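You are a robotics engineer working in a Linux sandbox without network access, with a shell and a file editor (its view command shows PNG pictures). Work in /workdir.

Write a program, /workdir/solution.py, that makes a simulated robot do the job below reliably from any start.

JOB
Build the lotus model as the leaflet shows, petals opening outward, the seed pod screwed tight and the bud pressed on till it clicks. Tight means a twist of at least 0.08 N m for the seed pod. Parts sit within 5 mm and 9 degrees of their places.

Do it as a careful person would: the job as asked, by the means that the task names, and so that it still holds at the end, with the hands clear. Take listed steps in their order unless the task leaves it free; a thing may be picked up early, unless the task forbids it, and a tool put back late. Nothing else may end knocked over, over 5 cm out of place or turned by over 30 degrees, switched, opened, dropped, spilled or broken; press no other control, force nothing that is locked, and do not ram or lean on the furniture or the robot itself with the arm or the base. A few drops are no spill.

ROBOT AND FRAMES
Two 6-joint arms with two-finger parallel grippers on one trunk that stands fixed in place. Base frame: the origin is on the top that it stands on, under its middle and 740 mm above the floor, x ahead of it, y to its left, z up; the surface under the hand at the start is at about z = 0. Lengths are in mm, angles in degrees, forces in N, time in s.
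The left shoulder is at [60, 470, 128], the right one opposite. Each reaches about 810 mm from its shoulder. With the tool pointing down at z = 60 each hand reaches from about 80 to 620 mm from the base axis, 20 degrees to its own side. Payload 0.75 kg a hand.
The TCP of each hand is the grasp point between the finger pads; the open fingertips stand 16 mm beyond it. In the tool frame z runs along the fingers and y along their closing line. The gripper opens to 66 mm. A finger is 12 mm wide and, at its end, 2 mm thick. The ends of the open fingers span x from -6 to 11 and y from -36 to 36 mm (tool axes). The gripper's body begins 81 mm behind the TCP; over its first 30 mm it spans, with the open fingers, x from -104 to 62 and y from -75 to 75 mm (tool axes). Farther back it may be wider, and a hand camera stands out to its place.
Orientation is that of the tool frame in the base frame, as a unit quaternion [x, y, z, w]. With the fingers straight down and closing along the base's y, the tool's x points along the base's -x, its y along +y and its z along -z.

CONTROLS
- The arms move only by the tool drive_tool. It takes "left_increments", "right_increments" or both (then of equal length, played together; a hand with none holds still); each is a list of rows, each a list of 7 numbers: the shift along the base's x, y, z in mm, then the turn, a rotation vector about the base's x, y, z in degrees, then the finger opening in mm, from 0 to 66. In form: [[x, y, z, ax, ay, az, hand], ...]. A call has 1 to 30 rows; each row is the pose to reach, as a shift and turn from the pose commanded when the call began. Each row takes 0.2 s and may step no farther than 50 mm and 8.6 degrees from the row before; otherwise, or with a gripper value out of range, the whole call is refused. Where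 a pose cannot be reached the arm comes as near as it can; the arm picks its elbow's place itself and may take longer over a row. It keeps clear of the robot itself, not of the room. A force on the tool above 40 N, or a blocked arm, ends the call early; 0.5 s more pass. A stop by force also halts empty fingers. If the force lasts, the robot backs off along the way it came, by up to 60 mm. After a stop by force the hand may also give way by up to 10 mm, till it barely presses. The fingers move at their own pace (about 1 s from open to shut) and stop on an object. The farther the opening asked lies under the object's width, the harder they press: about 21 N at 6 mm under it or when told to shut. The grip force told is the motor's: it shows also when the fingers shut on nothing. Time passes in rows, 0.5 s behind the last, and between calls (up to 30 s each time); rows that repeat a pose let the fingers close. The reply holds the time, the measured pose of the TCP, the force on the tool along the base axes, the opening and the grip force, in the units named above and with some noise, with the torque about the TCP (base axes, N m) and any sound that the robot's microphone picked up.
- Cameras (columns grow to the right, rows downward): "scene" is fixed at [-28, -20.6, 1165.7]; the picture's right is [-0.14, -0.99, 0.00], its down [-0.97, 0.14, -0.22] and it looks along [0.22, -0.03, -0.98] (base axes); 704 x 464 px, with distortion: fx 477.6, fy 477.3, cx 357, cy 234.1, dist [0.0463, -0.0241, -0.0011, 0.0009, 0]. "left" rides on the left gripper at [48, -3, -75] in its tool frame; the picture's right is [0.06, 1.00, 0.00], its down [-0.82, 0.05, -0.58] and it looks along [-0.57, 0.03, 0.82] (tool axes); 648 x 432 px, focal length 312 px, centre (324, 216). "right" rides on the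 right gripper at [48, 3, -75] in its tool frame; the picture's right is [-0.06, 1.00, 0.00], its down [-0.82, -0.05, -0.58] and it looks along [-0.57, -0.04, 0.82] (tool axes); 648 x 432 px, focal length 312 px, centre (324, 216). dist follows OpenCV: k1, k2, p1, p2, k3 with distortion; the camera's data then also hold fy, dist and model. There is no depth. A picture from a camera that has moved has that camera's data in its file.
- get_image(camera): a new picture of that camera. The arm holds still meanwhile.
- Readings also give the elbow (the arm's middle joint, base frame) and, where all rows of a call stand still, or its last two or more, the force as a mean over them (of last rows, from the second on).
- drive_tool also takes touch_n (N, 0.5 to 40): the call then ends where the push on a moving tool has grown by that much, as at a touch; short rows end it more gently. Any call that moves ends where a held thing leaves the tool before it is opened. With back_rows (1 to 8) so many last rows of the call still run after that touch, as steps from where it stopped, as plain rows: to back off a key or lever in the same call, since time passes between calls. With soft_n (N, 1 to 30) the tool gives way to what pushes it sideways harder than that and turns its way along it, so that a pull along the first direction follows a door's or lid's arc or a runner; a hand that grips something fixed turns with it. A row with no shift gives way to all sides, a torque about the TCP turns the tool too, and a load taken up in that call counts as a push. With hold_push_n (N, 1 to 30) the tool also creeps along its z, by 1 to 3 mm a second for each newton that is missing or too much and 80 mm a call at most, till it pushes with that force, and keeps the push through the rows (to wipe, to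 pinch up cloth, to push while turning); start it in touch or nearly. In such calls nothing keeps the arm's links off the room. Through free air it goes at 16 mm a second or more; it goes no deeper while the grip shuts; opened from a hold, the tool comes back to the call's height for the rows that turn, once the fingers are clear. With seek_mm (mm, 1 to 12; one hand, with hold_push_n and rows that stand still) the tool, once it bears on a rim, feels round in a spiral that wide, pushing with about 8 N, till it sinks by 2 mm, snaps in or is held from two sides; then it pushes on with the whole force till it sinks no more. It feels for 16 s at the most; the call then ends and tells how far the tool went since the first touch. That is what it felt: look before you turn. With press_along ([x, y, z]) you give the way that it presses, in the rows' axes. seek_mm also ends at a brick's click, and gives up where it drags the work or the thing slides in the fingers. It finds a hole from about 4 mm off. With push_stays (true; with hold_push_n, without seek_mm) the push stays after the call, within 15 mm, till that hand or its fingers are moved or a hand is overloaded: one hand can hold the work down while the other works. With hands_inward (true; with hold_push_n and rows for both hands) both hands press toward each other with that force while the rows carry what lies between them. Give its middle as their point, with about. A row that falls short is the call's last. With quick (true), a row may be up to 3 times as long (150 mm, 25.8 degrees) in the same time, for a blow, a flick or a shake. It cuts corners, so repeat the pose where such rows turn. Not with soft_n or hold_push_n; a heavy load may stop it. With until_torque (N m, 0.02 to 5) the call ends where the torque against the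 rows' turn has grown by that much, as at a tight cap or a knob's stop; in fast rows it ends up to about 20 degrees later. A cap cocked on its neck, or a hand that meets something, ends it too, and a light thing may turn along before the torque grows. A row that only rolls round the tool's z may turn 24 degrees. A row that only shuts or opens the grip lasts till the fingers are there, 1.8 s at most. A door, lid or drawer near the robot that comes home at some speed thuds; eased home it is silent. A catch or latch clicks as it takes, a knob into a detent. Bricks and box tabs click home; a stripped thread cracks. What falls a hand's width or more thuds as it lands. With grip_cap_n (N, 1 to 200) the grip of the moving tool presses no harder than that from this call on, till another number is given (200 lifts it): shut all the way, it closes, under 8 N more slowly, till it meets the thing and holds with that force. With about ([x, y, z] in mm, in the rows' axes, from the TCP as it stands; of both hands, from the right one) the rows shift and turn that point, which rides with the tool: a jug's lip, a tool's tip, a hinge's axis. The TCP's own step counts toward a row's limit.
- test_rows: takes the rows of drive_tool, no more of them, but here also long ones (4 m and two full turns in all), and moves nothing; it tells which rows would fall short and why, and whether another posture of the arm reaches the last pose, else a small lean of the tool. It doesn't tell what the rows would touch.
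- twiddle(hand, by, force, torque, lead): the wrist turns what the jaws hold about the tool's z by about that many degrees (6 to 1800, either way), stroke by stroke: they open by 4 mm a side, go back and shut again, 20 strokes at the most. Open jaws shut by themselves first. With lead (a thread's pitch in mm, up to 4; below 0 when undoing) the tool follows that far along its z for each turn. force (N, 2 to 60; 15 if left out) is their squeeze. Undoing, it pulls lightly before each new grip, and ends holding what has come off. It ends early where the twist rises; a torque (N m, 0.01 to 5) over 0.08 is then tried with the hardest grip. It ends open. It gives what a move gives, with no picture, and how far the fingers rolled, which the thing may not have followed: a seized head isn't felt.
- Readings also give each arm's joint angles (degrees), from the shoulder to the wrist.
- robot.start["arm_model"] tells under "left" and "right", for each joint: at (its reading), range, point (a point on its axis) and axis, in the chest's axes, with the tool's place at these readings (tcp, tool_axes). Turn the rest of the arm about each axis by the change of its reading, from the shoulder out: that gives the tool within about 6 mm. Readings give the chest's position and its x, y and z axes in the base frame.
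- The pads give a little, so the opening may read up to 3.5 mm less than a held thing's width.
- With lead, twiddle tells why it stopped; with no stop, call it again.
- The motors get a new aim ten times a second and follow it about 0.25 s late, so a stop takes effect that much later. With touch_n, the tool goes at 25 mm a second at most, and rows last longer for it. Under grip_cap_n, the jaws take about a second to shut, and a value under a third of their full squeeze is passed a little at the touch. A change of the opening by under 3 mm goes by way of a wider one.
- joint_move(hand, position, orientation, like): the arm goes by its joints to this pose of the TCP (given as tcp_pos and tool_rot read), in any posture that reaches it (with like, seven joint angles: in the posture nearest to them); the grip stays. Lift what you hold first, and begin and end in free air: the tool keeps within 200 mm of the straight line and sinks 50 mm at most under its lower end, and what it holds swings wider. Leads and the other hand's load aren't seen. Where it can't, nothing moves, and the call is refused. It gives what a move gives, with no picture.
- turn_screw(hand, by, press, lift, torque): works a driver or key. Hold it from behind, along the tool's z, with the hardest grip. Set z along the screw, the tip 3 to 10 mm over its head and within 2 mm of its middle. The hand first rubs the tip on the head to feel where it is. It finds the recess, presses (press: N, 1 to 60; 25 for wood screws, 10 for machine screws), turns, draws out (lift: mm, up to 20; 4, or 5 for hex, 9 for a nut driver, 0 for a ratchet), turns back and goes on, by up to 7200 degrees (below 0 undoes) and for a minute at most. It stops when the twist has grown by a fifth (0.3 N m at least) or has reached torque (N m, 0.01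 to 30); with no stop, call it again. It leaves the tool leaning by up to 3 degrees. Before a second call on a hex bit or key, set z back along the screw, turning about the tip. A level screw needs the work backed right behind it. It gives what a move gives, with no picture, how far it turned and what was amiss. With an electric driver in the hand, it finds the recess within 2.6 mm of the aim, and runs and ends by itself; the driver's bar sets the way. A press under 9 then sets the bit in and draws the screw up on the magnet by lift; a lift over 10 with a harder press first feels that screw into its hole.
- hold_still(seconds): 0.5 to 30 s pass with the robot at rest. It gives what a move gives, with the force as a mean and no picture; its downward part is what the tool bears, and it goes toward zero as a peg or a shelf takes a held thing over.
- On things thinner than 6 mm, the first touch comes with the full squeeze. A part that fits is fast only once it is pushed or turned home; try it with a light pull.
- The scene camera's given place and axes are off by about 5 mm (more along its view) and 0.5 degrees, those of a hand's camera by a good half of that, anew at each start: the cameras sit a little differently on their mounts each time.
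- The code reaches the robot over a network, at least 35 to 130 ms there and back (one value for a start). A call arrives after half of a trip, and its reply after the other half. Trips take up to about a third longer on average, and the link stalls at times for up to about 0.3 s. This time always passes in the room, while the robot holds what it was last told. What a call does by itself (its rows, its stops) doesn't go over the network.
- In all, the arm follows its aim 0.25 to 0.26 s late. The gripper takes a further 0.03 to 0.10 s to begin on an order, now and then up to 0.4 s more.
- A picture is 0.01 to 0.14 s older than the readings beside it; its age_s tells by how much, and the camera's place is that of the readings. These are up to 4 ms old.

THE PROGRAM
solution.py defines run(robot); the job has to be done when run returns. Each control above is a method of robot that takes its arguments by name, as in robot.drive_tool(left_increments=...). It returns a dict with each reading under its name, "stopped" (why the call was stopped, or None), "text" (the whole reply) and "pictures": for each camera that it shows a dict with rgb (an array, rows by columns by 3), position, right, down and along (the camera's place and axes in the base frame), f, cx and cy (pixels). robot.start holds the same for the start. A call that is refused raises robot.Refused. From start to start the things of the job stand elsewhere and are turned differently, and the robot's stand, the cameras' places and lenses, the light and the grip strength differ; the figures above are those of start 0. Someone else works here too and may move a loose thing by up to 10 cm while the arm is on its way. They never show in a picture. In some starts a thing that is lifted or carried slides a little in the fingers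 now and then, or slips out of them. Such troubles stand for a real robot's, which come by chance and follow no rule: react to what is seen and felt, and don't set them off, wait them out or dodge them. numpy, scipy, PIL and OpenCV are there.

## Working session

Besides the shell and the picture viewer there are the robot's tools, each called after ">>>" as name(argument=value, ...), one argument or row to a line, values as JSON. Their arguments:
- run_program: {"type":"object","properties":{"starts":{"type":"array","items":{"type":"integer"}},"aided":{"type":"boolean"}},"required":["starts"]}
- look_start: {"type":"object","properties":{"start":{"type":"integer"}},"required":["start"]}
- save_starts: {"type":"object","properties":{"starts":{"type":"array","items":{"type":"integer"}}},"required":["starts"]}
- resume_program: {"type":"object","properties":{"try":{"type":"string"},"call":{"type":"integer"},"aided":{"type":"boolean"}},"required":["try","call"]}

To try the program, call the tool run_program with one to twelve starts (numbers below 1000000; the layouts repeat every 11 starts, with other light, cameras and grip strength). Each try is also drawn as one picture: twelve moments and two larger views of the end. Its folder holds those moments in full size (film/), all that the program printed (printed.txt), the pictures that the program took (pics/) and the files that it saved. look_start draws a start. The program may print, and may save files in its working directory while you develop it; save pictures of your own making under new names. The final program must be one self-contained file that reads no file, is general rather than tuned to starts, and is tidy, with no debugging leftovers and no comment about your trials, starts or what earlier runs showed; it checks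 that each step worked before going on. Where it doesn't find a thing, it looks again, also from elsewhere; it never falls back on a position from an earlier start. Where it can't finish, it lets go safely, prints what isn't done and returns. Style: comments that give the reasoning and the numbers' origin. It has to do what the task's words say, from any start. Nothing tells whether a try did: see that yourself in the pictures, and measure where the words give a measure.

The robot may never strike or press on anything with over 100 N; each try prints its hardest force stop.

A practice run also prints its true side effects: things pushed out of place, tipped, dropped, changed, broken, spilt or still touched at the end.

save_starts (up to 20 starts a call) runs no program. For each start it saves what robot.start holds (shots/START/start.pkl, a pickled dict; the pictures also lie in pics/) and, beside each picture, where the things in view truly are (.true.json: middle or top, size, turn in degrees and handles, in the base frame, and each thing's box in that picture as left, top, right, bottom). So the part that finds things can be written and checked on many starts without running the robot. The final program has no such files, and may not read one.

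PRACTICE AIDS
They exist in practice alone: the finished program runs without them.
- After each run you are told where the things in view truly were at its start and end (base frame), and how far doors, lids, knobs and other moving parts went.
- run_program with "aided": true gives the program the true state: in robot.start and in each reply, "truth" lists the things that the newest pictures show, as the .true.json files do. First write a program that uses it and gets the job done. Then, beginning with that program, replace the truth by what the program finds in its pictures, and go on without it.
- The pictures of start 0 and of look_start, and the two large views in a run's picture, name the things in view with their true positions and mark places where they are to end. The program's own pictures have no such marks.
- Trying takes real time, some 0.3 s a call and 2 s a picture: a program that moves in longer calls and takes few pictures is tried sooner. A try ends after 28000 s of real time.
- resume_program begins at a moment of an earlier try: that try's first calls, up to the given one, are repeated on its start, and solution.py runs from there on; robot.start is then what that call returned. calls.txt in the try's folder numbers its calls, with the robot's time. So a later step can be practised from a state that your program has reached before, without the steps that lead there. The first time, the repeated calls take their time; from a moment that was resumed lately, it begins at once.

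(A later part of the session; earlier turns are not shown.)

```bash
cd /workdir; cat src/00_head.py src/10_geometry.py src/20_arm.py
```

```text
"""Builds the lotus model with two soft arms.

Lengths are in mm and angles in degrees.  A pose is a 4x4 matrix in the base frame.
"""
import collections
import contextlib
import functools
import itertools
import math

import cv2
import numpy as np
from scipy import ndimage, sparse
from scipy.sparse.csgraph import dijkstra
from scipy.spatial import cKDTree
from scipy.spatial.distance import cdist
from scipy.spatial.transform import Rotation

cv2.setNumThreads(1)
RAD = math.pi / 180
HANDS = ("left", "right")
X, Y, Z = np.eye(3)


class Failed(Exception):
    """A step did not work; the caller looks again or gives the step up."""


# ---------------------------------------------------------------- geometry

def pose(at=(0, 0, 0), rot=None):
    out = np.eye(4)
    out[:3, 3] = at
    if rot is not None:
        out[:3, :3] = rot
    return out


def spin(vector):
    """Rotation matrix of a rotation vector in degrees."""
    return cv2.Rodrigues(np.asarray(vector, float) * RAD)[0]


def turn_of(rot):
    """Rotation vector, in degrees, of a rotation matrix."""
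    return Rotation.from_matrix(rot).as_rotvec(degrees=True)


def turned(axis, angle):
    return pose(rot=spin(np.asarray(axis) * angle))


def inverse(frame):
    return pose(-frame[:3, :3].T @ frame[:3, 3], frame[:3, :3].T)


def apply(frame, points):
    return np.asarray(points) @ frame[:3, :3].T + frame[:3, 3]


def shifted(frame, by):
    return pose(frame[:3, 3] + by, frame[:3, :3])


def nudged(frame, twist):
    """The frame shifted by twist[:3] and turned about its own origin by twist[3:] (base axes)."""
    return pose(frame[:3, 3] + twist[:3], spin(twist[3:]) @ frame[:3, :3])


def turned_about(frame, point, twist):
    """The frame shifted by twist[:3] and turned about the point by twist[3:]."""
    return nudged(pose(point), twist) @ shifted(frame, -np.asarray(point))


def twist_between(start, end):
    return np.r_[end[:3, 3] - start[:3, 3], turn_of(end[:3, :3] @ start[:3, :3].T)]


def norm(vector):
    return float(np.linalg.norm(vector))


def unit(vector):
    return vector / np.maximum(np.linalg.norm(vector, axis=-1, keepdims=True), 1e-9)


def wrap(angle, period=360.0):
    return (angle + period / 2) % period - period / 2


def ramp(value, start, end):
    return np.clip((value - start) / (end - start), 0, 1)


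def heading(vector):
    return math.degrees(math.atan2(vector[1], vector[0]))


def angle_between(a, b):
    return math.degrees(math.acos(np.clip(unit(a) @ unit(b), -1, 1)))


def flat(angle):
    """Level unit vector with this heading."""
    return np.array([math.cos(angle * RAD), math.sin(angle * RAD), 0.0])


def hand_pose(at, yaw, pitch=0.0, roll=0.0):
    """Tool pose whose camera looks along the heading yaw; pitch 0 has the fingers straight down."""
    return pose(at, spin(Z * yaw) @ spin(Y * (180 - pitch)) @ spin(Z * roll))


# ---------------------------------------------------------------- the arms

# Link sizes, as robot.start["arm_model"] gives them: the upper arm is cranked forward.
CRANK, UPPER, FOREARM, HAND = 59.55, 300.0, 300.0, 199.75
# Joints are counted right-handed here; the left arm reads three of them mirrored.
READ_SIGNS = {"left": np.array([-1, 1, 1, -1, 1, -1]), "right": np.ones(6)}
READ_SLOTS = [0, 1, 3, 4, 5, 6]
# The arm model's ranges less a margin for sag and offsets.  The elbow is kept from full stretch, where
# the arm sways for long, and the wrist from straight, where its two rolls spin round.
LOWEST = np.array([-170, -98, 24, -165, 15, -165])
HIGHEST = np.array([170, 66, 172, 165, 120, 165])
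# Fitted to the readings of some thousand moves, in degrees: each joint's sag per N m of the arm's weight, half the
# width of its friction band (bare, and per N m), and the scatter of a small move.
SAG = np.array([0, 0.135, 0.07, 0.3, 0.27, 0])
FRICTION, LOADED_FRICTION = np.array([0.15, 0.52, 0.38, 0.09, 0.2, 0.19]), np.array([0, 0.066, 0, 0.15, 0, 0])
SCATTER = np.array([0.09, 0.16, 0.12, 0.09, 0.11, 0.11])
ROW_MM, ROW_DEG = 42.0, 7.6       # a row may step 50 mm and 8.6 degrees; friction adds to it


def about_axis(index, angles):
    c, s = np.cos(angles * RAD), np.sin(angles * RAD)
    i, j = (index + 1) % 3, (index + 2) % 3
    out = np.zeros(np.shape(angles) + (3, 3))
    out[..., index, index] = 1
    out[..., i, i] = out[..., j, j] = c
    out[..., j, i], out[..., i, j] = s, -s
    return out


def chain(shoulder, joints):
    """Tool poses, joint axes and points on those axes, for joint angles of shape (..., 6)."""
    joints = np.asarray(joints, float)
    rot = np.eye(3)
    at = np.broadcast_to(shoulder, joints.shape[:-1] + (3,))
    links = ((2, (0, 0, 0)), (1, (CRANK, 0, UPPER)), (1, (0, 0, FOREARM)),
             (2, (0, 0, 0)), (1, (0, 0, 0)), (2, (0, 0, HAND)))
    axes, points = [], []
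    for k, (axis, link) in enumerate(links):
        rot = rot @ about_axis(axis, joints[..., k])
        axes.append(rot[..., axis])
        points.append(at)
        at = at + rot @ np.array(link, float)
    tool = np.zeros(joints.shape[:-1] + (4, 4))
    tool[..., :3, :3], tool[..., :3, 3], tool[..., 3, 3] = rot, at, 1
    return tool, np.stack(axes, -2), np.stack(points, -2)


def unchain(shoulder, tools):
    """Joint angles for tool poses of shape (..., 4, 4), elbow up and wrist bent forward; NaN out of reach."""
    x, y, z = np.moveaxis(tools[..., :3, 3] - HAND * tools[..., :3, 2] - shoulder, -1, 0)
    upper, crank = math.hypot(CRANK, UPPER), math.atan2(CRANK, UPPER)
    bend = (x * x + y * y + z * z - upper ** 2 - FOREARM ** 2) / (2 * upper * FOREARM)
    bend = np.arccos(np.where(abs(bend) < 1, bend, np.nan))
    lean = np.arctan2(np.hypot(x, y), z) - np.arctan2(FOREARM * np.sin(bend), upper + FOREARM * np.cos(bend))
    swing = np.arctan2(y, x)
    rest = np.swapaxes(about_axis(2, swing / RAD) @ about_axis(1, (lean + bend) / RAD), -1, -2) @ tools[..., :3, :3]
    return np.stack([swing, lean - crank, bend + crank, np.arctan2(rest[..., 1, 2], rest[..., 0, 2]),
                     np.arccos(np.clip(rest[..., 2, 2], -1, 1)), np.arctan2(rest[..., 2, 1], -rest[..., 2, 0])], -1) / RAD


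def within_range(joints, give=0.0):
    return np.all((joints > LOWEST - give) & (joints < HIGHEST + give), axis=-1)


def strain(joints):
    """A cost for postures near a joint's limit, infinite beyond it."""
    near = ramp(np.minimum(joints - LOWEST, HIGHEST - joints), np.array([20, 20, 26, 25, 21, 25]), 0)
    return np.where(within_range(joints), (near ** 2) @ [2, 2, 3, 2, 3, 2] + ramp(abs(joints[..., 3]), 80, 170), np.inf)


class Arm:
    """One arm: where it truly is, and how to get it to a place in spite of friction.

    The readings are off by a fixed angle in each joint and a slight tilt of the arm's foot.
    Calibration fills in `offsets`, `foot` and `mount`; all poses in and out are then true ones.
    """

    def __init__(self, link, name):
        self.link, self.name = link, name
        self.side = 1 if name == "left" else -1
        start = link.robot.start
        self.shoulder = np.add(start["arm_model"][name]["point"][1], start["chest position"]).round()
        self.offsets = np.zeros(6)
        self.foot = np.eye(4)
        self.mount = np.eye(4)             # correction to the camera's given place, in the tool frame
        self.white = None                  # the table's colour to its camera
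        self.gap = min(66.0, start[name + "_opening"])
        self.extra_friction = np.zeros(6)  # learnt on the way
        self.read(start)
        self.forget_aim()

    def read(self, reply):
        """The TCP's place is read finer than the joint angles, so the joints are fitted to it."""
        coarse = np.array(reply[self.name + "_joint angles"])[READ_SLOTS] * READ_SIGNS[self.name]
        tool, axes, points = chain(self.shoulder, coarse)
        told = pose(reply[self.name + "_tcp_pos"], Rotation.from_quat(reply[self.name + "_tool_rot"]).as_matrix())
        weight = np.r_[[1 / 0.12] * 3, [1 / 0.06] * 3]
        jacobian = np.c_[np.cross(axes, tool[:3, 3] - points) * RAD, axes].T * weight[:, None]
        self.joints = coarse + np.linalg.solve(jacobian.T @ jacobian + np.eye(6) / 0.04 ** 2,
                                               jacobian.T @ (weight * twist_between(tool, told)))
        self.opening = reply[self.name + "_opening"]

    @property
    def tool(self):
        return self.tool_at(self.joints)

    def place(self, view=None):
        """The tool's pose, now or when the picture was taken."""
        return view.tools[self] if view else self.tool

    def tool_at(self, joints):
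        return self.foot @ chain(self.shoulder, joints + self.offsets)[0]

    def joints_for(self, tools):
        return unchain(self.shoulder, inverse(self.foot) @ tools) - self.offsets

    def weight(self, joints):
        """The torque, in N m, that the weights of upper arm, forearm and hand (13, 12 and 10 N) put on each joint."""
        tool, axes, points = chain(self.shoulder, joints)
        middles = np.array([points[1:3].mean(0), points[[2, 4]].mean(0), apply(tool, (-15, 0, -115))])
        borne = np.array([13, 12, 10]) * (np.arange(6)[:, None] <= [1, 2, 5])
        return np.einsum("jm,jmi,ji->j", borne, np.cross(middles - points[:, None], -Z), axes) / 1000

    def sag(self, joints):
        return SAG * self.weight(joints)

    def friction(self, joints):
        return FRICTION + LOADED_FRICTION * abs(self.weight(joints)) + self.extra_friction

    def pull(self):
        """How far each motor's aim lies beyond its joint."""
        return self.aim + self.sag(self.joints) - self.joints

    def forget_aim(self):
        """After a stop or a call that moves by itself, the aim is about where the arm is."""
        self.aim, self.doubt = self.joints - self.sag(self.joints), 1.0

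    def learn(self, start, aims):
        """Corrects the reckoned aim and the friction by a share of what a free move missed; most of a miss is chance."""
        expected = start
        for aim in aims:
            middle, band = aim + self.sag(aim), self.friction(aim)
            expected = np.clip(expected, middle - band, middle + band)
        miss, pull = self.joints - expected, (middle - expected) / band
        self.aim, self.doubt = self.aim + max(0.22, self.doubt) * miss, 0.6 * self.doubt
        change = np.sign(pull) * (abs(pull) > 0.85) * np.clip(miss, -0.3, 0.3)
        self.extra_friction = np.clip(self.extra_friction - 0.05 * change, -FRICTION / 2, FRICTION)

    def aims_along(self, path, gain=6.0):
        """Aims that lead each joint by its friction band in the direction in which it has to move."""
        band = self.friction(self.joints)
        pull, before, aims = np.clip(self.pull(), -band, band), self.joints, []
        for joints in path:
            band = self.friction(joints)
            pull = np.clip(pull + gain * (joints - before), -band, band)
            aims.append(joints + pull - self.sag(joints))
            before = joints
        return aims

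    def rows(self, aims):
        """drive_tool rows for these aims, with more rows put in where a step is too long."""
        fine, before = [], self.aim
        for aim in aims:
            step = twist_between(*chain(self.shoulder, [before, aim])[0])
            count = max(1, math.ceil(max(norm(step[:3]) / 48, norm(step[3:]) / 8.3)))
            fine += [before + (aim - before) * k / count for k in range(1, count + 1)]
            before = aim
        return fine

    def paced(self, path, speed=1.0, start=None):
        """Resamples a path of joint angles into rows that speed up and slow down gently."""
        path = np.vstack([self.joints if start is None else start, *path])
        dense = np.vstack([np.linspace(a, b, 2 + int(np.abs(b - a).max() / 2))[1:] for a, b in zip(path, path[1:])])
        dense = np.vstack([path[:1], dense])
        tools = chain(self.shoulder, dense)[0]
        turns = Rotation.from_matrix(tools[1:, :3, :3] @ tools[:-1, :3, :3].transpose(0, 2, 1)).magnitude() / RAD
        steps = np.max([np.linalg.norm(np.diff(tools[:, :3, 3], axis=0), axis=1) / ROW_MM, turns / ROW_DEG,
                        np.abs(np.diff(dense, axis=0)).max(1) / 10], axis=0) / speed
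        along = np.r_[0, np.cumsum(steps + 1e-9)]
        count = math.ceil(along[-1] + 1.5)
        pace = np.minimum(np.minimum(np.arange(count) + 1, count - np.arange(count)) * 0.45 - 0.2, 1)
        while pace.sum() < along[-1]:
            pace = np.insert(pace, len(pace) // 2, 1)
        stops = np.cumsum(pace) / pace.sum() * along[-1]
        return list(np.stack([np.interp(stops, along, dense[:, k]) for k in range(6)], 1))

    def line(self, start, end):
        """Joint angles along a straight move of the TCP from the joints `start`; None if out of range."""
        first = self.tool_at(start)
        twist = twist_between(first, end)
        count = 1 + int(max(norm(twist[:3]) / 7, norm(twist[3:]) / 6))
        path = self.joints_for(np.array([nudged(first, twist * k / count) for k in range(1, count + 1)]))
        smooth = abs(np.diff(np.vstack([start, path]), axis=0)).max() < 35
        return list(path) if smooth and within_range(path, give=4).all() else None

    def follow(self, path, speed=1.0, rest=0, **options):
        aims = self.aims_along(self.paced(path, speed))
        return self.link.drive({self: aims + aims[-1:] * rest}, **options)

    def slide(self, *tools, speed=0.3, **options):
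        """Moves the TCP straight from pose to pose."""
        path = [self.joints]
        for tool in tools:
            leg = self.line(path[-1], tool)
            if leg is None:
                raise Failed("the %s arm can't reach that far" % self.name)
            path += leg
        return self.follow(path[1:], speed, **options)

    def lean_on(self, tool):
        """Adds to the aim what is missing to a pose.  Repeated, it presses ever harder on what blocks the way,
        by some 1.4 N for each mm added, and straight on it: whatever drifts aside is brought back."""
        missing = self.joints_for(tool) - self.joints
        if not abs(missing).max() < 8:
            raise Failed("the %s arm is at the end of its range" % self.name)
        return self.link.drive({self: [self.aim + missing * k / 3 for k in (1, 2, 3)]}, free=False)

    def miss(self, goal, point, slack):
        """How far `point` (tool frame) is from its goal, in units of the slack: sideways, up (mm) and turn."""
        weight = 1 / np.repeat(slack, (2, 1, 3))
        return weight * twist_between(self.tool @ pose(point), goal @ pose(point)), weight

    def trim(self, goal, point, slack, **options):
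        """One small move toward a pose.

        Every joint that moves lands a little off, so only the set of joints that promises the
        smallest error is moved, which mostly leaves the stiff-running shoulder alone.
        """
        error, weight = self.miss(goal, point, slack)
        _, axes, points = chain(self.shoulder, self.joints + self.offsets)
        jacobian = np.c_[np.cross(axes, apply(self.tool, point) - points) * RAD, axes].T * weight[:, None]
        noise = ((jacobian * SCATTER) ** 2).sum(0)
        best, least = None, np.inf
        for chosen in np.array(list(itertools.product((False, True), repeat=6)))[1:]:
            part = jacobian[:, chosen]
            step = np.linalg.solve(part.T @ part + 0.05 * np.eye(chosen.sum()), part.T @ error)
            cost = norm(error - part @ step) ** 2 + 0.7 * noise[chosen].sum()
            if cost < least:
                best, least = np.zeros(6), cost
                best[chosen] = step
        if not within_range(self.joints + best, give=5):
            raise Failed("the %s arm is at the end of its range" % self.name)
        aim = self.aims_along([self.joints + best], gain=12.0)[0]
        return self.link.drive({self: [(self.aim + aim) / 2, aim]}, **options)

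    def settle(self, goal, point, slack, tries):
        """Trims the pose till `point` is within the slack; tells how many slacks are left."""
        for attempt in range(tries + 1):
            error = self.miss(goal, point, slack)[0]
            left = max(norm(error[:2]), abs(error[2]), norm(error[3:]))
            if left < 1 or attempt == tries:
                return left
            self.trim(goal, point, slack)

    def relax(self, gap=None, **options):
        """Takes the aim back to where the arm is, so that it neither presses nor creeps on; then moves the fingers."""
        self.link.drive({self: [self.joints - self.sag(self.joints)]}, free=False)
        if gap is not None:
            self.grip(gap, **options)

    def grip(self, gap, **options):
        """Moves only the fingers; such a row lasts till they are there."""
        self.gap = float(np.clip(gap, 0, 66))
        return self.link.drive({self: [self.aim] * 2}, free=False, **options)


class Link:
    """The calls to the robot; keeps both arms' readings and aims up to date."""

    def __init__(self, robot):
        self.robot, self.heard = robot, ""
        self.arms = [Arm(self, name) for name in HANDS]

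    def call(self, control, **arguments):
        try:
            reply = getattr(self.robot, control)(**arguments)
        except self.robot.Refused as refusal:
            raise Failed("a call was refused (%s)" % refusal) from refusal
        self.heard += str(reply.get("heard", ""))
        for arm in self.arms:
            arm.read(reply)
        return reply

    def drive(self, moves, free=True, may_stop=False, **options):
        """Plays aims, given per arm.  `free`: nothing is touched, so the move tells about aim and friction."""
        while any(len(aims) for aims in moves.values()):
            moves = {arm: arm.rows(aims) for arm, aims in moves.items()}
            count = max(len(aims) for aims in moves.values())
            count = math.ceil(count / math.ceil(count / 21))        # 21 rows turn less than half a turn
            played = {arm: (aims + (aims[-1:] or [arm.aim]) * count)[:count] for arm, aims in moves.items()}
            moves = {arm: aims[count:] for arm, aims in moves.items()}
            starts, arguments = {arm: arm.joints for arm in moves}, {}
            for arm, aims in played.items():
                first, *tools = chain(arm.shoulder, [arm.aim] + aims)[0]
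                arguments[arm.name + "_increments"] = [[*twist_between(first, tool).tolist(), arm.gap] for tool in tools]
            reply = self.call("drive_tool", **arguments, **options)
            cut = reply["stopped"] or any("out of reach" in key for key in reply)
            for arm, aims in played.items():
                arm.aim = aims[-1]
                if cut:
                    arm.forget_aim()
                elif free:
                    arm.learn(starts[arm], aims)
            if cut and not may_stop:
                raise Failed("a move was cut short (%s)" % (reply["stopped"] or "out of reach"))
            if cut:
                break
        return reply

    def look(self, arm):
        return View(arm, self.robot.get_image(camera=arm.name)["pictures"][arm.name])
```

```bash
cd /workdir; cat src/30_calib.py src/40_shape.py src/45_parts.py
```

```text
# ---------------------------------------------------------------- pictures and calibration

class View:
    """A hand camera's picture.  Its true pose follows the arm's calibration."""

    def __init__(self, arm, picture):
        self.arm, self.joints = arm, arm.joints.copy()
        self.hands = {each: (each.joints.copy(), each.opening) for each in arm.link.arms}
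        self.white = None
        self.shift = np.zeros(3)           # how far things seem displaced in it, against the other arm's pictures
        self.rgb = np.ascontiguousarray(picture["rgb"], np.uint8)
        axes = np.array([picture["right"], picture["down"], picture["along"]], float).T
        self.told = pose(picture["position"], Rotation.from_matrix(axes).as_matrix())
        self.f = picture["f"]
        self.centre = np.array([picture["cx"], picture["cy"]]) - 0.5      # pixel centres lie on whole numbers
        self.locate()

    def locate(self):
        self.tools = {arm: arm.tool_at(joints) for arm, (joints, _) in self.hands.items()}
        self.tool = self.tools[self.arm]
        in_tool = inverse(chain(self.arm.shoulder, self.joints)[0]) @ self.told
        mount = self.arm.mount
        self.camera = self.tool @ pose(in_tool[:3, 3] + mount[:3, 3], mount[:3, :3] @ in_tool[:3, :3])
        self.eye = self.camera[:3, 3]

    def project(self, points):
        local = (np.asarray(points) - self.camera[:3, 3]) @ self.camera[:3, :3]
        depth = np.maximum(local[..., 2:], 1e-3)
        return self.f * local[..., :2] / depth + self.centre

    def rays(self, pixels):
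        pixels = np.asarray(pixels, float)
        local = np.concatenate([(pixels - self.centre) / self.f, np.ones(pixels.shape[:-1] + (1,))], -1)
        return unit(local @ self.camera[:3, :3].T)

    def frames(self, points, border=3):
        """Which of the points fall inside the picture."""
        pixels = self.project(points)
        return np.all((pixels > border) & (pixels < np.array(self.rgb.shape[1::-1]) - 1 - border), axis=-1)

    def sample(self, pixels):
        pixels = np.asarray(pixels, np.float32)
        return cv2.remap(self.rgb, pixels[..., 0], pixels[..., 1], cv2.INTER_LINEAR, borderMode=cv2.BORDER_REPLICATE)


def feature_tracks(views):
    """SIFT features followed through the views, as (view index, track index, pixel) arrays."""
    sift = cv2.SIFT_create(800, contrastThreshold=0.025, enable_precise_upscale=True)
    found = []
    for view in views:
        same = np.array([other.rgb.max(2) for other in views if other.arm is view.arm])
        fingers = cv2.dilate((np.percentile(same, 75, axis=0) < 85).astype(np.uint8), np.ones((11, 11), np.uint8))
        keys, codes = sift.detectAndCompute(cv2.cvtColor(view.rgb, cv2.COLOR_RGB2GRAY), 1 - fingers)
        codes = np.zeros((0, 128), np.float32) if codes is None else np.sqrt(codes / codes.sum(1, keepdims=True))
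        found.append((np.array([key.pt for key in keys]).reshape(-1, 2), codes))
    parent = {}

    def root(node):
        while parent.setdefault(node, node) != node:
            parent[node] = parent[parent[node]]
            node = parent[node]
        return node

    for i, j in itertools.combinations(range(len(views)), 2):
        (pixels_i, codes_i), (pixels_j, codes_j) = found[i], found[j]
        if min(len(codes_i), len(codes_j)) < 20:
            continue
        distance = 2 - 2 * codes_i @ codes_j.T
        rows, nearest = np.arange(len(codes_i)), distance.argmin(1)
        best = distance[rows, nearest]
        mutual = distance.argmin(0)[nearest] == rows
        distance[rows, nearest] = 9
        a = rows[mutual & (best < 0.55 * distance.min(1))]
        b = nearest[a]
        # The readings are good to some degrees, which rules out gross mismatches.
        ray_a, ray_b = views[i].rays(pixels_i[a]), views[j].rays(pixels_j[b])
        line = views[j].camera[:3, 3] - views[i].camera[:3, 3]
        plausible = np.abs(unit(np.cross(ray_a, ray_b)) @ line) < 55
        a, b = a[plausible], b[plausible]
        if len(a) < 16:
            continue
        _, inliers = cv2.findFundamentalMat(pixels_i[a], pixels_j[b], cv2.FM_RANSAC, 1.0, 0.99, 300)
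        if inliers is not None and inliers.sum() >= 12:
            for m, n in zip(a[inliers.ravel() > 0], b[inliers.ravel() > 0]):
                parent[root((i, m))] = root((j, n))
    groups = {}
    for node in list(parent):
        groups.setdefault(root(node), []).append(node)
    tracks = []
    for nodes in groups.values():
        seen = [i for i, _ in nodes]
        nodes = [(i, m) for i, m in nodes if seen.count(i) == 1]
        if len(nodes) >= 3:
            tracks.append(nodes)
    if len(tracks) < 80:
        raise Failed("too few features to calibrate on")
    return (np.array([i for nodes in tracks for i, _ in nodes]),
            np.array([k for k, nodes in enumerate(tracks) for _ in nodes]),
            np.array([found[i][0][m] for nodes in tracks for i, m in nodes]))


def crossing(eyes, rays, track, weight):
    """The point nearest to each track's rays, and how well they fix it."""
    across = (np.eye(3) - rays[:, :, None] * rays[:, None, :]) * weight[:, None, None]
    normal, target = np.zeros((track.max() + 1, 3, 3)), np.zeros((track.max() + 1, 3))
    np.add.at(normal, track, across)
    np.add.at(target, track, np.einsum("nij,nj->ni", across, eyes))
    return np.linalg.solve(normal + 1e-9 * np.eye(3), target[..., None])[..., 0], np.linalg.eigvalsh(normal)[:, 0]


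# Expected size of an arm's errors: six joint offsets, the foot's shift and tilt, the camera's shift and turn.
ARM_SPREAD = np.r_[0.8, 0.8, 0.8, 2, 2, 3, [0.5] * 3, 0.4, 0.4, [2.5] * 3, [0.3] * 3]
VIEW_SPREAD = np.r_[[0.18] * 3, [0.03] * 3]      # what is left over in a single view


def arm_effects(view):
    """How the camera's pose (shift, turn) changes with each of the arm's errors."""
    arm, eye = view.arm, view.camera[:3, 3]
    _, axes, points = chain(arm.shoulder, view.joints + arm.offsets)
    tool_axes, none = view.tool[:3, :3].T, np.zeros((3, 3))
    tilt = np.eye(3)[:2]
    return np.vstack([np.c_[np.cross(axes, eye - points) * RAD, axes], np.c_[np.eye(3), none],
                      np.c_[np.cross(tilt, eye - arm.shoulder) * RAD, tilt],
                      np.c_[tool_axes, none], np.c_[none, tool_axes]]).T


def calibrate(arms, views):
    """Bundle adjustment in which the cameras' poses hang on the arms' errors.  Returns the 3D features."""
    which, track, pixels = feature_tracks(views)
    count, size = len(views), len(ARM_SPREAD)
    errors, leftover = np.zeros(2 * size), np.zeros((count, 6))
    f, centre = views[0].f, views[0].centre
    for tolerance in (25, 12, 6, 3, 2, 1.2, 0.8, 0.6, 0.5, 0.5):
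        cameras = np.array([nudged(view.camera, rest) for view, rest in zip(views, leftover)])
        eyes, axes = cameras[which, :3, 3], cameras[which, :3, :3]
        rays = unit(np.einsum("nij,nj->ni", axes, np.c_[(pixels - centre) / f, np.ones(len(pixels))]))
        good = np.ones(len(track), bool)
        for _ in range(2):
            points, firmness = crossing(eyes, rays, track, good + 1e-3)
            offset = points[track] - eyes
            local = np.einsum("nij,ni->nj", axes, offset)
            depth = np.maximum(local[:, 2:], 1)
            miss = f * local[:, :2] / depth + centre - pixels
            good = (firmness[track] > 0.03) & (depth[:, 0] > 60) & (np.linalg.norm(miss, axis=1) < 5 * tolerance)
        good &= np.bincount(track, good)[track] >= 3
        weight = good / 0.35 / np.sqrt(1 + (miss ** 2).sum(1) / tolerance ** 2) / max(1, tolerance / 2)
        lens = np.zeros((len(miss), 2, 3))
        lens[:, 0, 0] = lens[:, 1, 1] = f / depth[:, 0]
        lens[:, :, 2] = -f * local[:, :2] / depth ** 2
        by_point = np.einsum("nab,ncb->nac", lens, axes) * weight[:, None, None]
        by_camera = np.concatenate([-by_point, np.cross(by_point, offset[:, None]) * RAD], 2)
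        rows, shape = np.arange(len(miss) + 1), 2 * len(miss)
        cam = sparse.bsr_matrix((by_camera, which, rows), shape=(shape, 6 * count)).tocsr()
        pnt = sparse.bsr_matrix((by_point, track, rows), shape=(shape, 3 * len(points))).tocsr()
        blocks = np.tile(1e-6 * np.eye(3), (len(points), 1, 1))
        np.add.at(blocks, track, by_point.transpose(0, 2, 1) @ by_point)
        loose = sparse.bsr_matrix((np.linalg.inv(blocks), np.arange(len(points)), np.arange(len(points) + 1)))
        residual, mixed = (miss * weight[:, None]).ravel(), cam.T @ pnt
        normal = (cam.T @ cam - mixed @ loose @ mixed.T).toarray()          # the features are solved out
        slope = cam.T @ residual - mixed @ (loose @ (pnt.T @ residual))
        effects = np.zeros((count, 6, 2 * size))
        for k, view in enumerate(views):
            first = arms.index(view.arm) * size
            effects[k, :, first:first + size] = arm_effects(view)
        effects = np.c_[effects.reshape(6 * count, -1), np.eye(6 * count)]
        prior = 1 / np.r_[ARM_SPREAD, ARM_SPREAD, np.tile(VIEW_SPREAD, count)] ** 2
        step = -np.linalg.solve(effects.T @ normal @ effects + np.diag(prior),
                                effects.T @ slope + prior * np.r_[errors, leftover.ravel()])
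        errors += step[:2 * size]
        leftover += step[2 * size:].reshape(-1, 6)
        for arm, own in zip(arms, errors.reshape(2, -1)):
            arm.offsets = own[:6].copy()
            arm.foot = pose(arm.shoulder + own[6:9], spin([*own[9:11], 0])) @ pose(-arm.shoulder)
            arm.mount = pose(own[11:14], spin(own[14:]))
        for view in views:
            view.locate()
    if np.median(np.linalg.norm(miss[good], axis=1)) > 0.6 or good.sum() < 300:
        raise Failed("the calibration does not fit the pictures")
    DEBUG('calib', errors=errors.reshape(2, -1), leftover=leftover.std(0), n=int(good.sum()), px=float(np.median(np.linalg.norm(miss[good], axis=1))), per=np.bincount(which, good).astype(int))
    return points[(np.bincount(track, good) >= 3) & (firmness > 0.1)]


# The survey, for the left arm and mirrored for the right: TCP, yaw, pitch, roll.  The views cover the
# table twice over and turn every wrist joint well, with the leaflet's print in most of them.
SURVEY = [((340, 470, 290), 0, -16, 0), ((430, 450, 270), 40, 12, 0), ((410, 420, 300), -30, 15, 15),
          ((470, 340, 270), -115, 5, 0), ((300, 330, 250), -55, 22, -20), ((270, 230, 250), 65, -5, 0),
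          ((140, 230, 290), -5, -12, 0), ((260, 250, 300), -12, -4, 0), ((380, 200, 290), -12, 8, 0),
          ((360, 130, 240), -80, -3, 0), ((300, 60, 240), 30, 10, 0), ((240, 20, 240), 0, -3, 0),
          ((210, 150, 250), -90, 0, 0), ((250, 130, 230), -15, 40, 25), ((340, 130, 230), -30, 25, -25)]
HOME = ((300, 460, 300), 0, 0, 0)


def mirrored(arm, at, yaw, pitch, roll):
    return hand_pose(np.multiply(at, [1, arm.side, 1]), yaw * arm.side, pitch, roll * arm.side)


def survey(link):
    """Each arm in turn photographs its half of the table, while the other waits at its side."""
    moves = {}
    for arm in link.arms:
        home = arm.joints_for(mirrored(arm, *HOME))
        drawn_in = np.r_[arm.joints[0], home[1:5], arm.joints[5]]       # up and back before it swings
        moves[arm] = arm.aims_along(arm.paced([drawn_in, home]))
    link.drive(moves)
    views = []
    for arm in link.arms:
        for place in SURVEY:
            arm.follow([arm.joints_for(mirrored(arm, *place))], rest=2)
            views.append(link.look(arm))
        arm.follow([arm.joints_for(mirrored(arm, *HOME))])
    return views


# ---------------------------------------------------------------- shapes and their outlines

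def lathe(profile, sides=32, at=(0, 0), squash=1.0):
    """Rings of a turned piece, from its (radius, height) profile, bottom first."""
    radius, height = np.array(profile, float).T
    around = np.arange(sides) * 2 * math.pi / sides
    return np.stack([at[0] + np.outer(radius, np.cos(around)), at[1] + squash * np.outer(radius, np.sin(around)),
                     np.outer(height, np.ones(sides))], -1)


def prism(levels):
    """Rings of a piece whose cuts are rectangles, given as (z, x from, x to, y from, y to), bottom first."""
    rings = np.array([[(x1, y0, z), (x1, y1, z), (x0, y1, z), (x0, y0, z)] for z, x0, x1, y0, y1 in levels], float)
    return capped(rings)


def capped(rings):
    return np.concatenate([rings[:1] * 0 + rings[0].mean(0), rings, rings[-1:] * 0 + rings[-1].mean(0)])


class Shape:
    """A part's surface as stacks of rings, with the outlines of its holes as marks."""

    def __init__(self, pieces, marks=(), back=None):
        self.pieces, self.marks = pieces, [np.asarray(mark, float) for mark in marks]
        corners, ends, sides, first = [], [], [], 0
        for rings in pieces:
            after = np.roll(rings, -1, 1)
            corners.append(np.stack([rings[:-1], after[:-1], after[1:], rings[1:]], 2).reshape(-1, 4, 3))
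            face = first + np.arange(len(corners[-1])).reshape(len(rings) - 1, -1)
            first += face.size
            ends += [np.stack([rings[1:-1], after[1:-1]], 2), np.stack([rings[:-1], rings[1:]], 2)]
            sides += [np.stack([face[:-1], face[1:]], 2), np.stack([np.roll(face, 1, 1), face], 2)]
        self.corners = np.concatenate(corners)
        self.middles = self.corners.mean(1)
        self.normals = unit(np.cross(self.corners[:, 2] - self.corners[:, 0], self.corners[:, 3] - self.corners[:, 1]))
        self.ends = np.concatenate([part.reshape(-1, 2, 3) for part in ends])
        self.sides = np.concatenate([part.reshape(-1, 2) for part in sides])
        self.bisectors = unit(self.normals[self.sides].sum(1))
        self.sharp = np.einsum("ni,ni->n", *self.normals[self.sides.T]) < 0.5
        # On a thin part the edges of the back face hardly show beside the rim, so they are left out.
        area = np.linalg.norm(np.cross(*(self.corners[:, 2:] - self.corners[:, :2]).transpose(1, 0, 2)), axis=1)
        self.sides = np.take_along_axis(self.sides, np.argsort(area[self.sides], 1), 1)
        self.faint = self.sharp & (self.normals[self.sides[:, 1]] @ (np.zeros(3) if back is None else back) > 0.3)
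        self.centre = (self.corners.min((0, 1)) + self.corners.max((0, 1))) / 2
        self.half = self.corners.max((0, 1)) - self.centre
        self.radius = np.linalg.norm(self.corners - self.centre, axis=2).max()

    def facing(self, eye):
        return np.einsum("ni,ni->n", self.normals, eye - self.middles) > 0

    def hides(self, eye, points):
        """Which of the points lie behind this shape, seen from the eye (all in the shape's frame)."""
        quads = self.corners[self.facing(eye)] - eye
        rays, hidden = (points - eye).astype(np.float32), np.zeros(len(points), bool)
        for a, b, c in ((quads[:, 0], quads[:, 1], quads[:, 2]), (quads[:, 0], quads[:, 2], quads[:, 3])):
            walls = np.stack([np.cross(b, a), np.cross(c, b), np.cross(a, c)]).astype(np.float32)
            volume = np.einsum("ni,ni->n", walls[0], c)
            share = rays @ walls.transpose(0, 2, 1)
            hidden |= ((share.min(0) >= 0) & (share.sum(0) > volume) & (volume > 1e-3)).any(1)
        return hidden

    def outline(self, eye, spacing):
        """Points on the lines that show from the eye, each with the direction that leads off the part.

        Their kind is 0 for the contour, 1 for a sharp edge within it and 2 for the rim of a hole.
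        """
        front = self.facing(eye)[self.sides]
        chosen = ((front[:, 0] != front[:, 1]) | (self.sharp & front[:, 0])) & ~(self.faint & front[:, 0])
        ends, outward, kind = [self.ends[chosen]], [self.bisectors[chosen]], [front[chosen].all(1).astype(int)]
        for mark in self.marks:
            if unit(eye - mark[0])[2] > 0.25:
                ends.append(np.stack([mark, np.roll(mark, -1, 0)], 1))
                outward.append(mark.mean(0) - ends[-1].mean(1))
                kind.append(np.full(len(mark), 2))
        ends, outward, kind = np.concatenate(ends), np.concatenate(outward), np.concatenate(kind)
        across = np.cross(ends[:, 1] - ends[:, 0], unit(ends.mean(1) - eye))
        length = np.linalg.norm(across, axis=1)
        along = np.cumsum(length)
        stops = np.arange(spacing / 2, along[-1], spacing)
        edge = np.searchsorted(along, stops)
        share = ((along[edge] - stops) / length[edge])[:, None]
        points = ends[edge, 0] * share + ends[edge, 1] * (1 - share)
        across = unit(across[edge])
        across *= np.sign(np.einsum("ni,ni->n", across, outward[edge]))[:, None]
        shown = ~self.hides(eye, points + 0.35 * across + 1.5 * unit(eye - points))
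        return points[shown], across[shown], kind[edge][shown]

    def probes(self):
        """Some thirty points spread over the surface."""
        points = self.skin(self.radius / 6)[0]
        return points[::max(1, len(points) // 30)]

    def tree(self):
        return cKDTree(self.skin(max(2.0, self.radius / 45))[0])

    @functools.lru_cache(None)
    def skin(self, spacing):
        """Points all over the surface, about that far apart, and their normals."""
        points, normals = [], []
        for quad, normal in zip(self.corners, self.normals):
            a, b = (np.linspace(0, 1, 2 + int(max(norm(quad[i] - quad[j]), norm(quad[k] - quad[m])) * 2 / spacing))
                    for i, j, k, m in ((0, 1, 2, 3), (0, 3, 1, 2)))
            a, b = a[:, None, None], b[None, :, None]
            points.append(((quad[0] * (1 - a) + quad[1] * a) * (1 - b) + (quad[3] * (1 - a) + quad[2] * a) * b).reshape(-1, 3))
            normals.append(np.tile(normal, (len(points[-1]), 1)))
        points, normals = np.concatenate(points), np.concatenate(normals)
        kept = np.unique(np.round(points / spacing), axis=0, return_index=True)[1]
        return points[kept], normals[kept]


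# ---------------------------------------------------------------- the parts
# All sizes are measured on the parts in close pictures.  A part's origin is the middle of its foot,
# and its z points up when it sits in the model.

def circle(at, radius, sides, z):
    return lathe([(radius, z)], sides, at)[0]


def block(x, y, deep, wide, bottom, top):
    return prism([(z, x - deep / 2, x + deep / 2, y - wide / 2, y + wide / 2) for z in (bottom, top)])


def slot_frame(radius, angle):
    return turned(Z, angle) @ pose((radius, 0, HUB_TOP))


BASE_TOP = 26.0
HOLES = {"stem": (-30.0, 12.0), "leaf": (33.8, -45.8), "stalk": (79.0, 24.0)}
HUB_TOP, POST_TOP, STUD_TOP, STALK_SHOULDER, STALK_TOP = 93.6, 107.7, 115.6, 135.0, 143.0
SLOTS = {"large": [slot_frame(27.53, 30 + 60 * k) for k in range(6)],
         "small": [slot_frame(17.82, 60 * k) for k in range(6)]}
SLOT_MOUTH = np.array([(2.72, -5.22, 0), (2.72, 5.22, 0), (-2.72, 5.22, 0), (-2.72, -5.22, 0)])


class Blade:
    """A petal: a cupped blade on a flat tab.  The blade leans toward +x, its hollow side facing -x."""
    STATIONS = np.array([0, .1, .2, .3, .4, .5, .6, .7, .8, .88, .95, 1])
    THICK, TAB_THICK, TAB_WIDE = 2.4, 3.4, 8.85

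    def __init__(self, tab, knee, length, lean, cup, half_widths):
        self.tab, self.cup, self.half_widths = tab, cup, half_widths
        self.share = np.linspace(0, 1, 101)
        self.lean = np.polyval(lean, self.share - 0.5) * RAD
        steps = np.stack([np.sin(self.lean), 0 * self.lean, np.cos(self.lean)], 1) * length / 100
        self.spine = [knee[0], 0, knee[1]] + np.cumsum(steps, 0) - steps

    def cut(self, share, across):
        """Points of the hollow face at this share of the length (across: -1 to 1), and its normal there."""
        k = int(round(share * 100))
        normal = np.array([-math.cos(self.lean[k]), 0, math.sin(self.lean[k])])
        y = np.asarray(across, float) * np.interp(share, self.STATIONS, self.half_widths)
        return self.spine[k] + np.outer(y, Y) + np.outer(np.polyval(self.cup, share - 0.5) * y ** 2, normal), normal

    def shape(self):
        cuts = [self.cut(share, np.linspace(-1, 1, 7)) for share in self.STATIONS]
        rings = np.array([np.vstack([face - normal * self.THICK, face[::-1]]) for face, normal in cuts])
        tab = [(z, -self.TAB_THICK / 2, self.TAB_THICK / 2, -self.TAB_WIDE / 2, self.TAB_WIDE / 2) for z in (0, self.tab)]
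        return Shape([prism(tab), capped(rings)], back=X)


BLADES = {"large": Blade(16.5, (-1.26, 16.1), 78.2, (-11.7, -33.8, 54.5), (0.0021, 0.0142),
                         (4.8, 10.35, 15.5, 20.1, 23.5, 25.25, 24.95, 22.35, 17.6, 12.2, 6.2, 0.3)),
          "small": Blade(16.5, (-0.96, 15.8), 65.3, (-9.9, -30.1, 25.9), (0.0013, 0.0145),
                         (5.3, 8.35, 11.3, 13.9, 15.8, 16.65, 16.3, 14.55, 11.45, 7.95, 4.1, 0.3))}

SHAPES = {
    "base": Shape([lathe([(0, 0), (100, 0), (100, 23.6), (97.6, BASE_TOP), (0, BASE_TOP)], 64, squash=0.76)],
                  [circle(HOLES["stem"], 9.76, 6, BASE_TOP), circle(HOLES["leaf"], 5.5, 16, BASE_TOP),
                   circle(HOLES["stalk"], 6.7, 16, BASE_TOP)]),
    "leaf": Shape([lathe([(0, 0), (3.9, 0), (3.9, 43), (44.4, 49.2), (44.4, 50.9), (8.66, 46.5), (8.66, 58.1),
                          (7.5, 61.6), (4.3, 65.1), (0, 66.2)], 40)], back=-Z),
    "stem": Shape([lathe([(0, 0), (7.9, 0), (7.9, 21.8), (0, 21.8)], 6),
                   lathe([(6.2, 21.8), (6.2, 79.6), (29.3, 79.6), (32.9, 83.2), (32.9, 92.7), (31.9, HUB_TOP), (7.9, HUB_TOP),
                          (7.9, 106.7), (6.9, POST_TOP), (2.75, POST_TOP), (2.75, 114.8), (1.9, STUD_TOP), (0, STUD_TOP)], 40)],
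                  [apply(slot, SLOT_MOUTH) for slots in SLOTS.values() for slot in slots]),
    "ring": Shape([lathe([(8.4, 0), (12.2, 0), (12.2, 12.3), (17.8, 23.7), (15.8, 23.7), (11.7, 14.3), (8.4, 14.3), (8.4, 0)], 24)]),
    "pod": Shape([lathe([(0, 0), (9.65, 0), (9.65, 8), (15.85, 20.8), (15.85, 30.6), (14.75, 31.7), (0, 31.7)], 24)]),
    "stalk": Shape([lathe([(0, 0), (4.9, 0), (4.9, STALK_SHOULDER), (2.95, STALK_SHOULDER), (2.95, 142), (1.95, STALK_TOP),
                           (0, STALK_TOP)], 16)]),
    "bud": Shape([lathe([(0, 0), (8.45, 0), (8.45, 9.1), (14, 15.1), (16.6, 25.5), (16.5, 32), (14.6, 38.1), (12.5, 44.1),
                         (8.7, 50.1), (5.1, 55.1), (0, 60.4)], 24)]),
    "large": BLADES["large"].shape(), "small": BLADES["small"].shape(),
    # The trays carry two slotted rails and blocks with a hole; the leaflet leans back by 30 degrees.
    "left tray": Shape([block(0, 0, 220, 300, 0, 8), block(-85, 41.5, 24, 188, 8, 24), block(15, 41.5, 24, 188, 8, 24),
                        block(60.5, -112, 32, 32, 8, 30)]),
    "right tray": Shape([block(0, 0, 220, 300, 0, 8), block(-70, -55, 24, 156, 8, 24), block(15, -55, 24, 156, 8, 24),
                         block(62, 98, 32, 32, 8, 30), block(88, -20, 32, 32, 8, 30)]),
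    "leaflet": Shape([prism([(0, 0, 190, -210, 210), (267, 154, 157, -210, 210)])]),
    # The robot's own fixed parts: the room round an arm's foot that test_rows keeps a hand out of, and the camera's pole.
    "foot": Shape([lathe([(0, 0), (108, 0), (113, 35), (114, 85), (57, 87), (57, 152), (0, 152)], 24)]),
    "pole": Shape([lathe([(0, 0), (58, 0), (58, 25), (32, 45), (32, 700), (0, 700)], 12)])}


NAMES = {"base": "base", "leaf": "leaf", "stem": "flower stem", "ring": "stamen ring", "pod": "seed pod", "large": "large petal",
         "small": "small petal", "stalk": "bud stalk", "bud": "bud"}
FINGERTIPS = np.array([3.0, 0, 12])        # the middle of the patch that holds, in the tool frame


def finger_cut(z):
    """A finger's cut at this height in the tool frame: x from, x to, how far its pad falls back, its thickness."""
    back = 16 - z
    return -2 - 0.32 * back, 8.2 + 0.28 * back, 0.09 * back, np.interp(back, (0, 24, 46, 68, 82), (1.7, 10, 17.5, 21, 24))


@functools.lru_cache(None)
def fingers(opening):
    """The two fingers in the tool frame: they taper to 10 x 1.7 mm, and their pads toe in by 5 degrees."""
    cuts = [(z, *finger_cut(z)) for z in (-66, -52, -30, -8, 16)]
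    rings = prism([(z, low, high, opening / 2 + pad, opening / 2 + pad + thick) for z, low, high, pad, thick in cuts])
    return Shape([rings, (rings * [1, -1, 1])[:, ::-1]])
```

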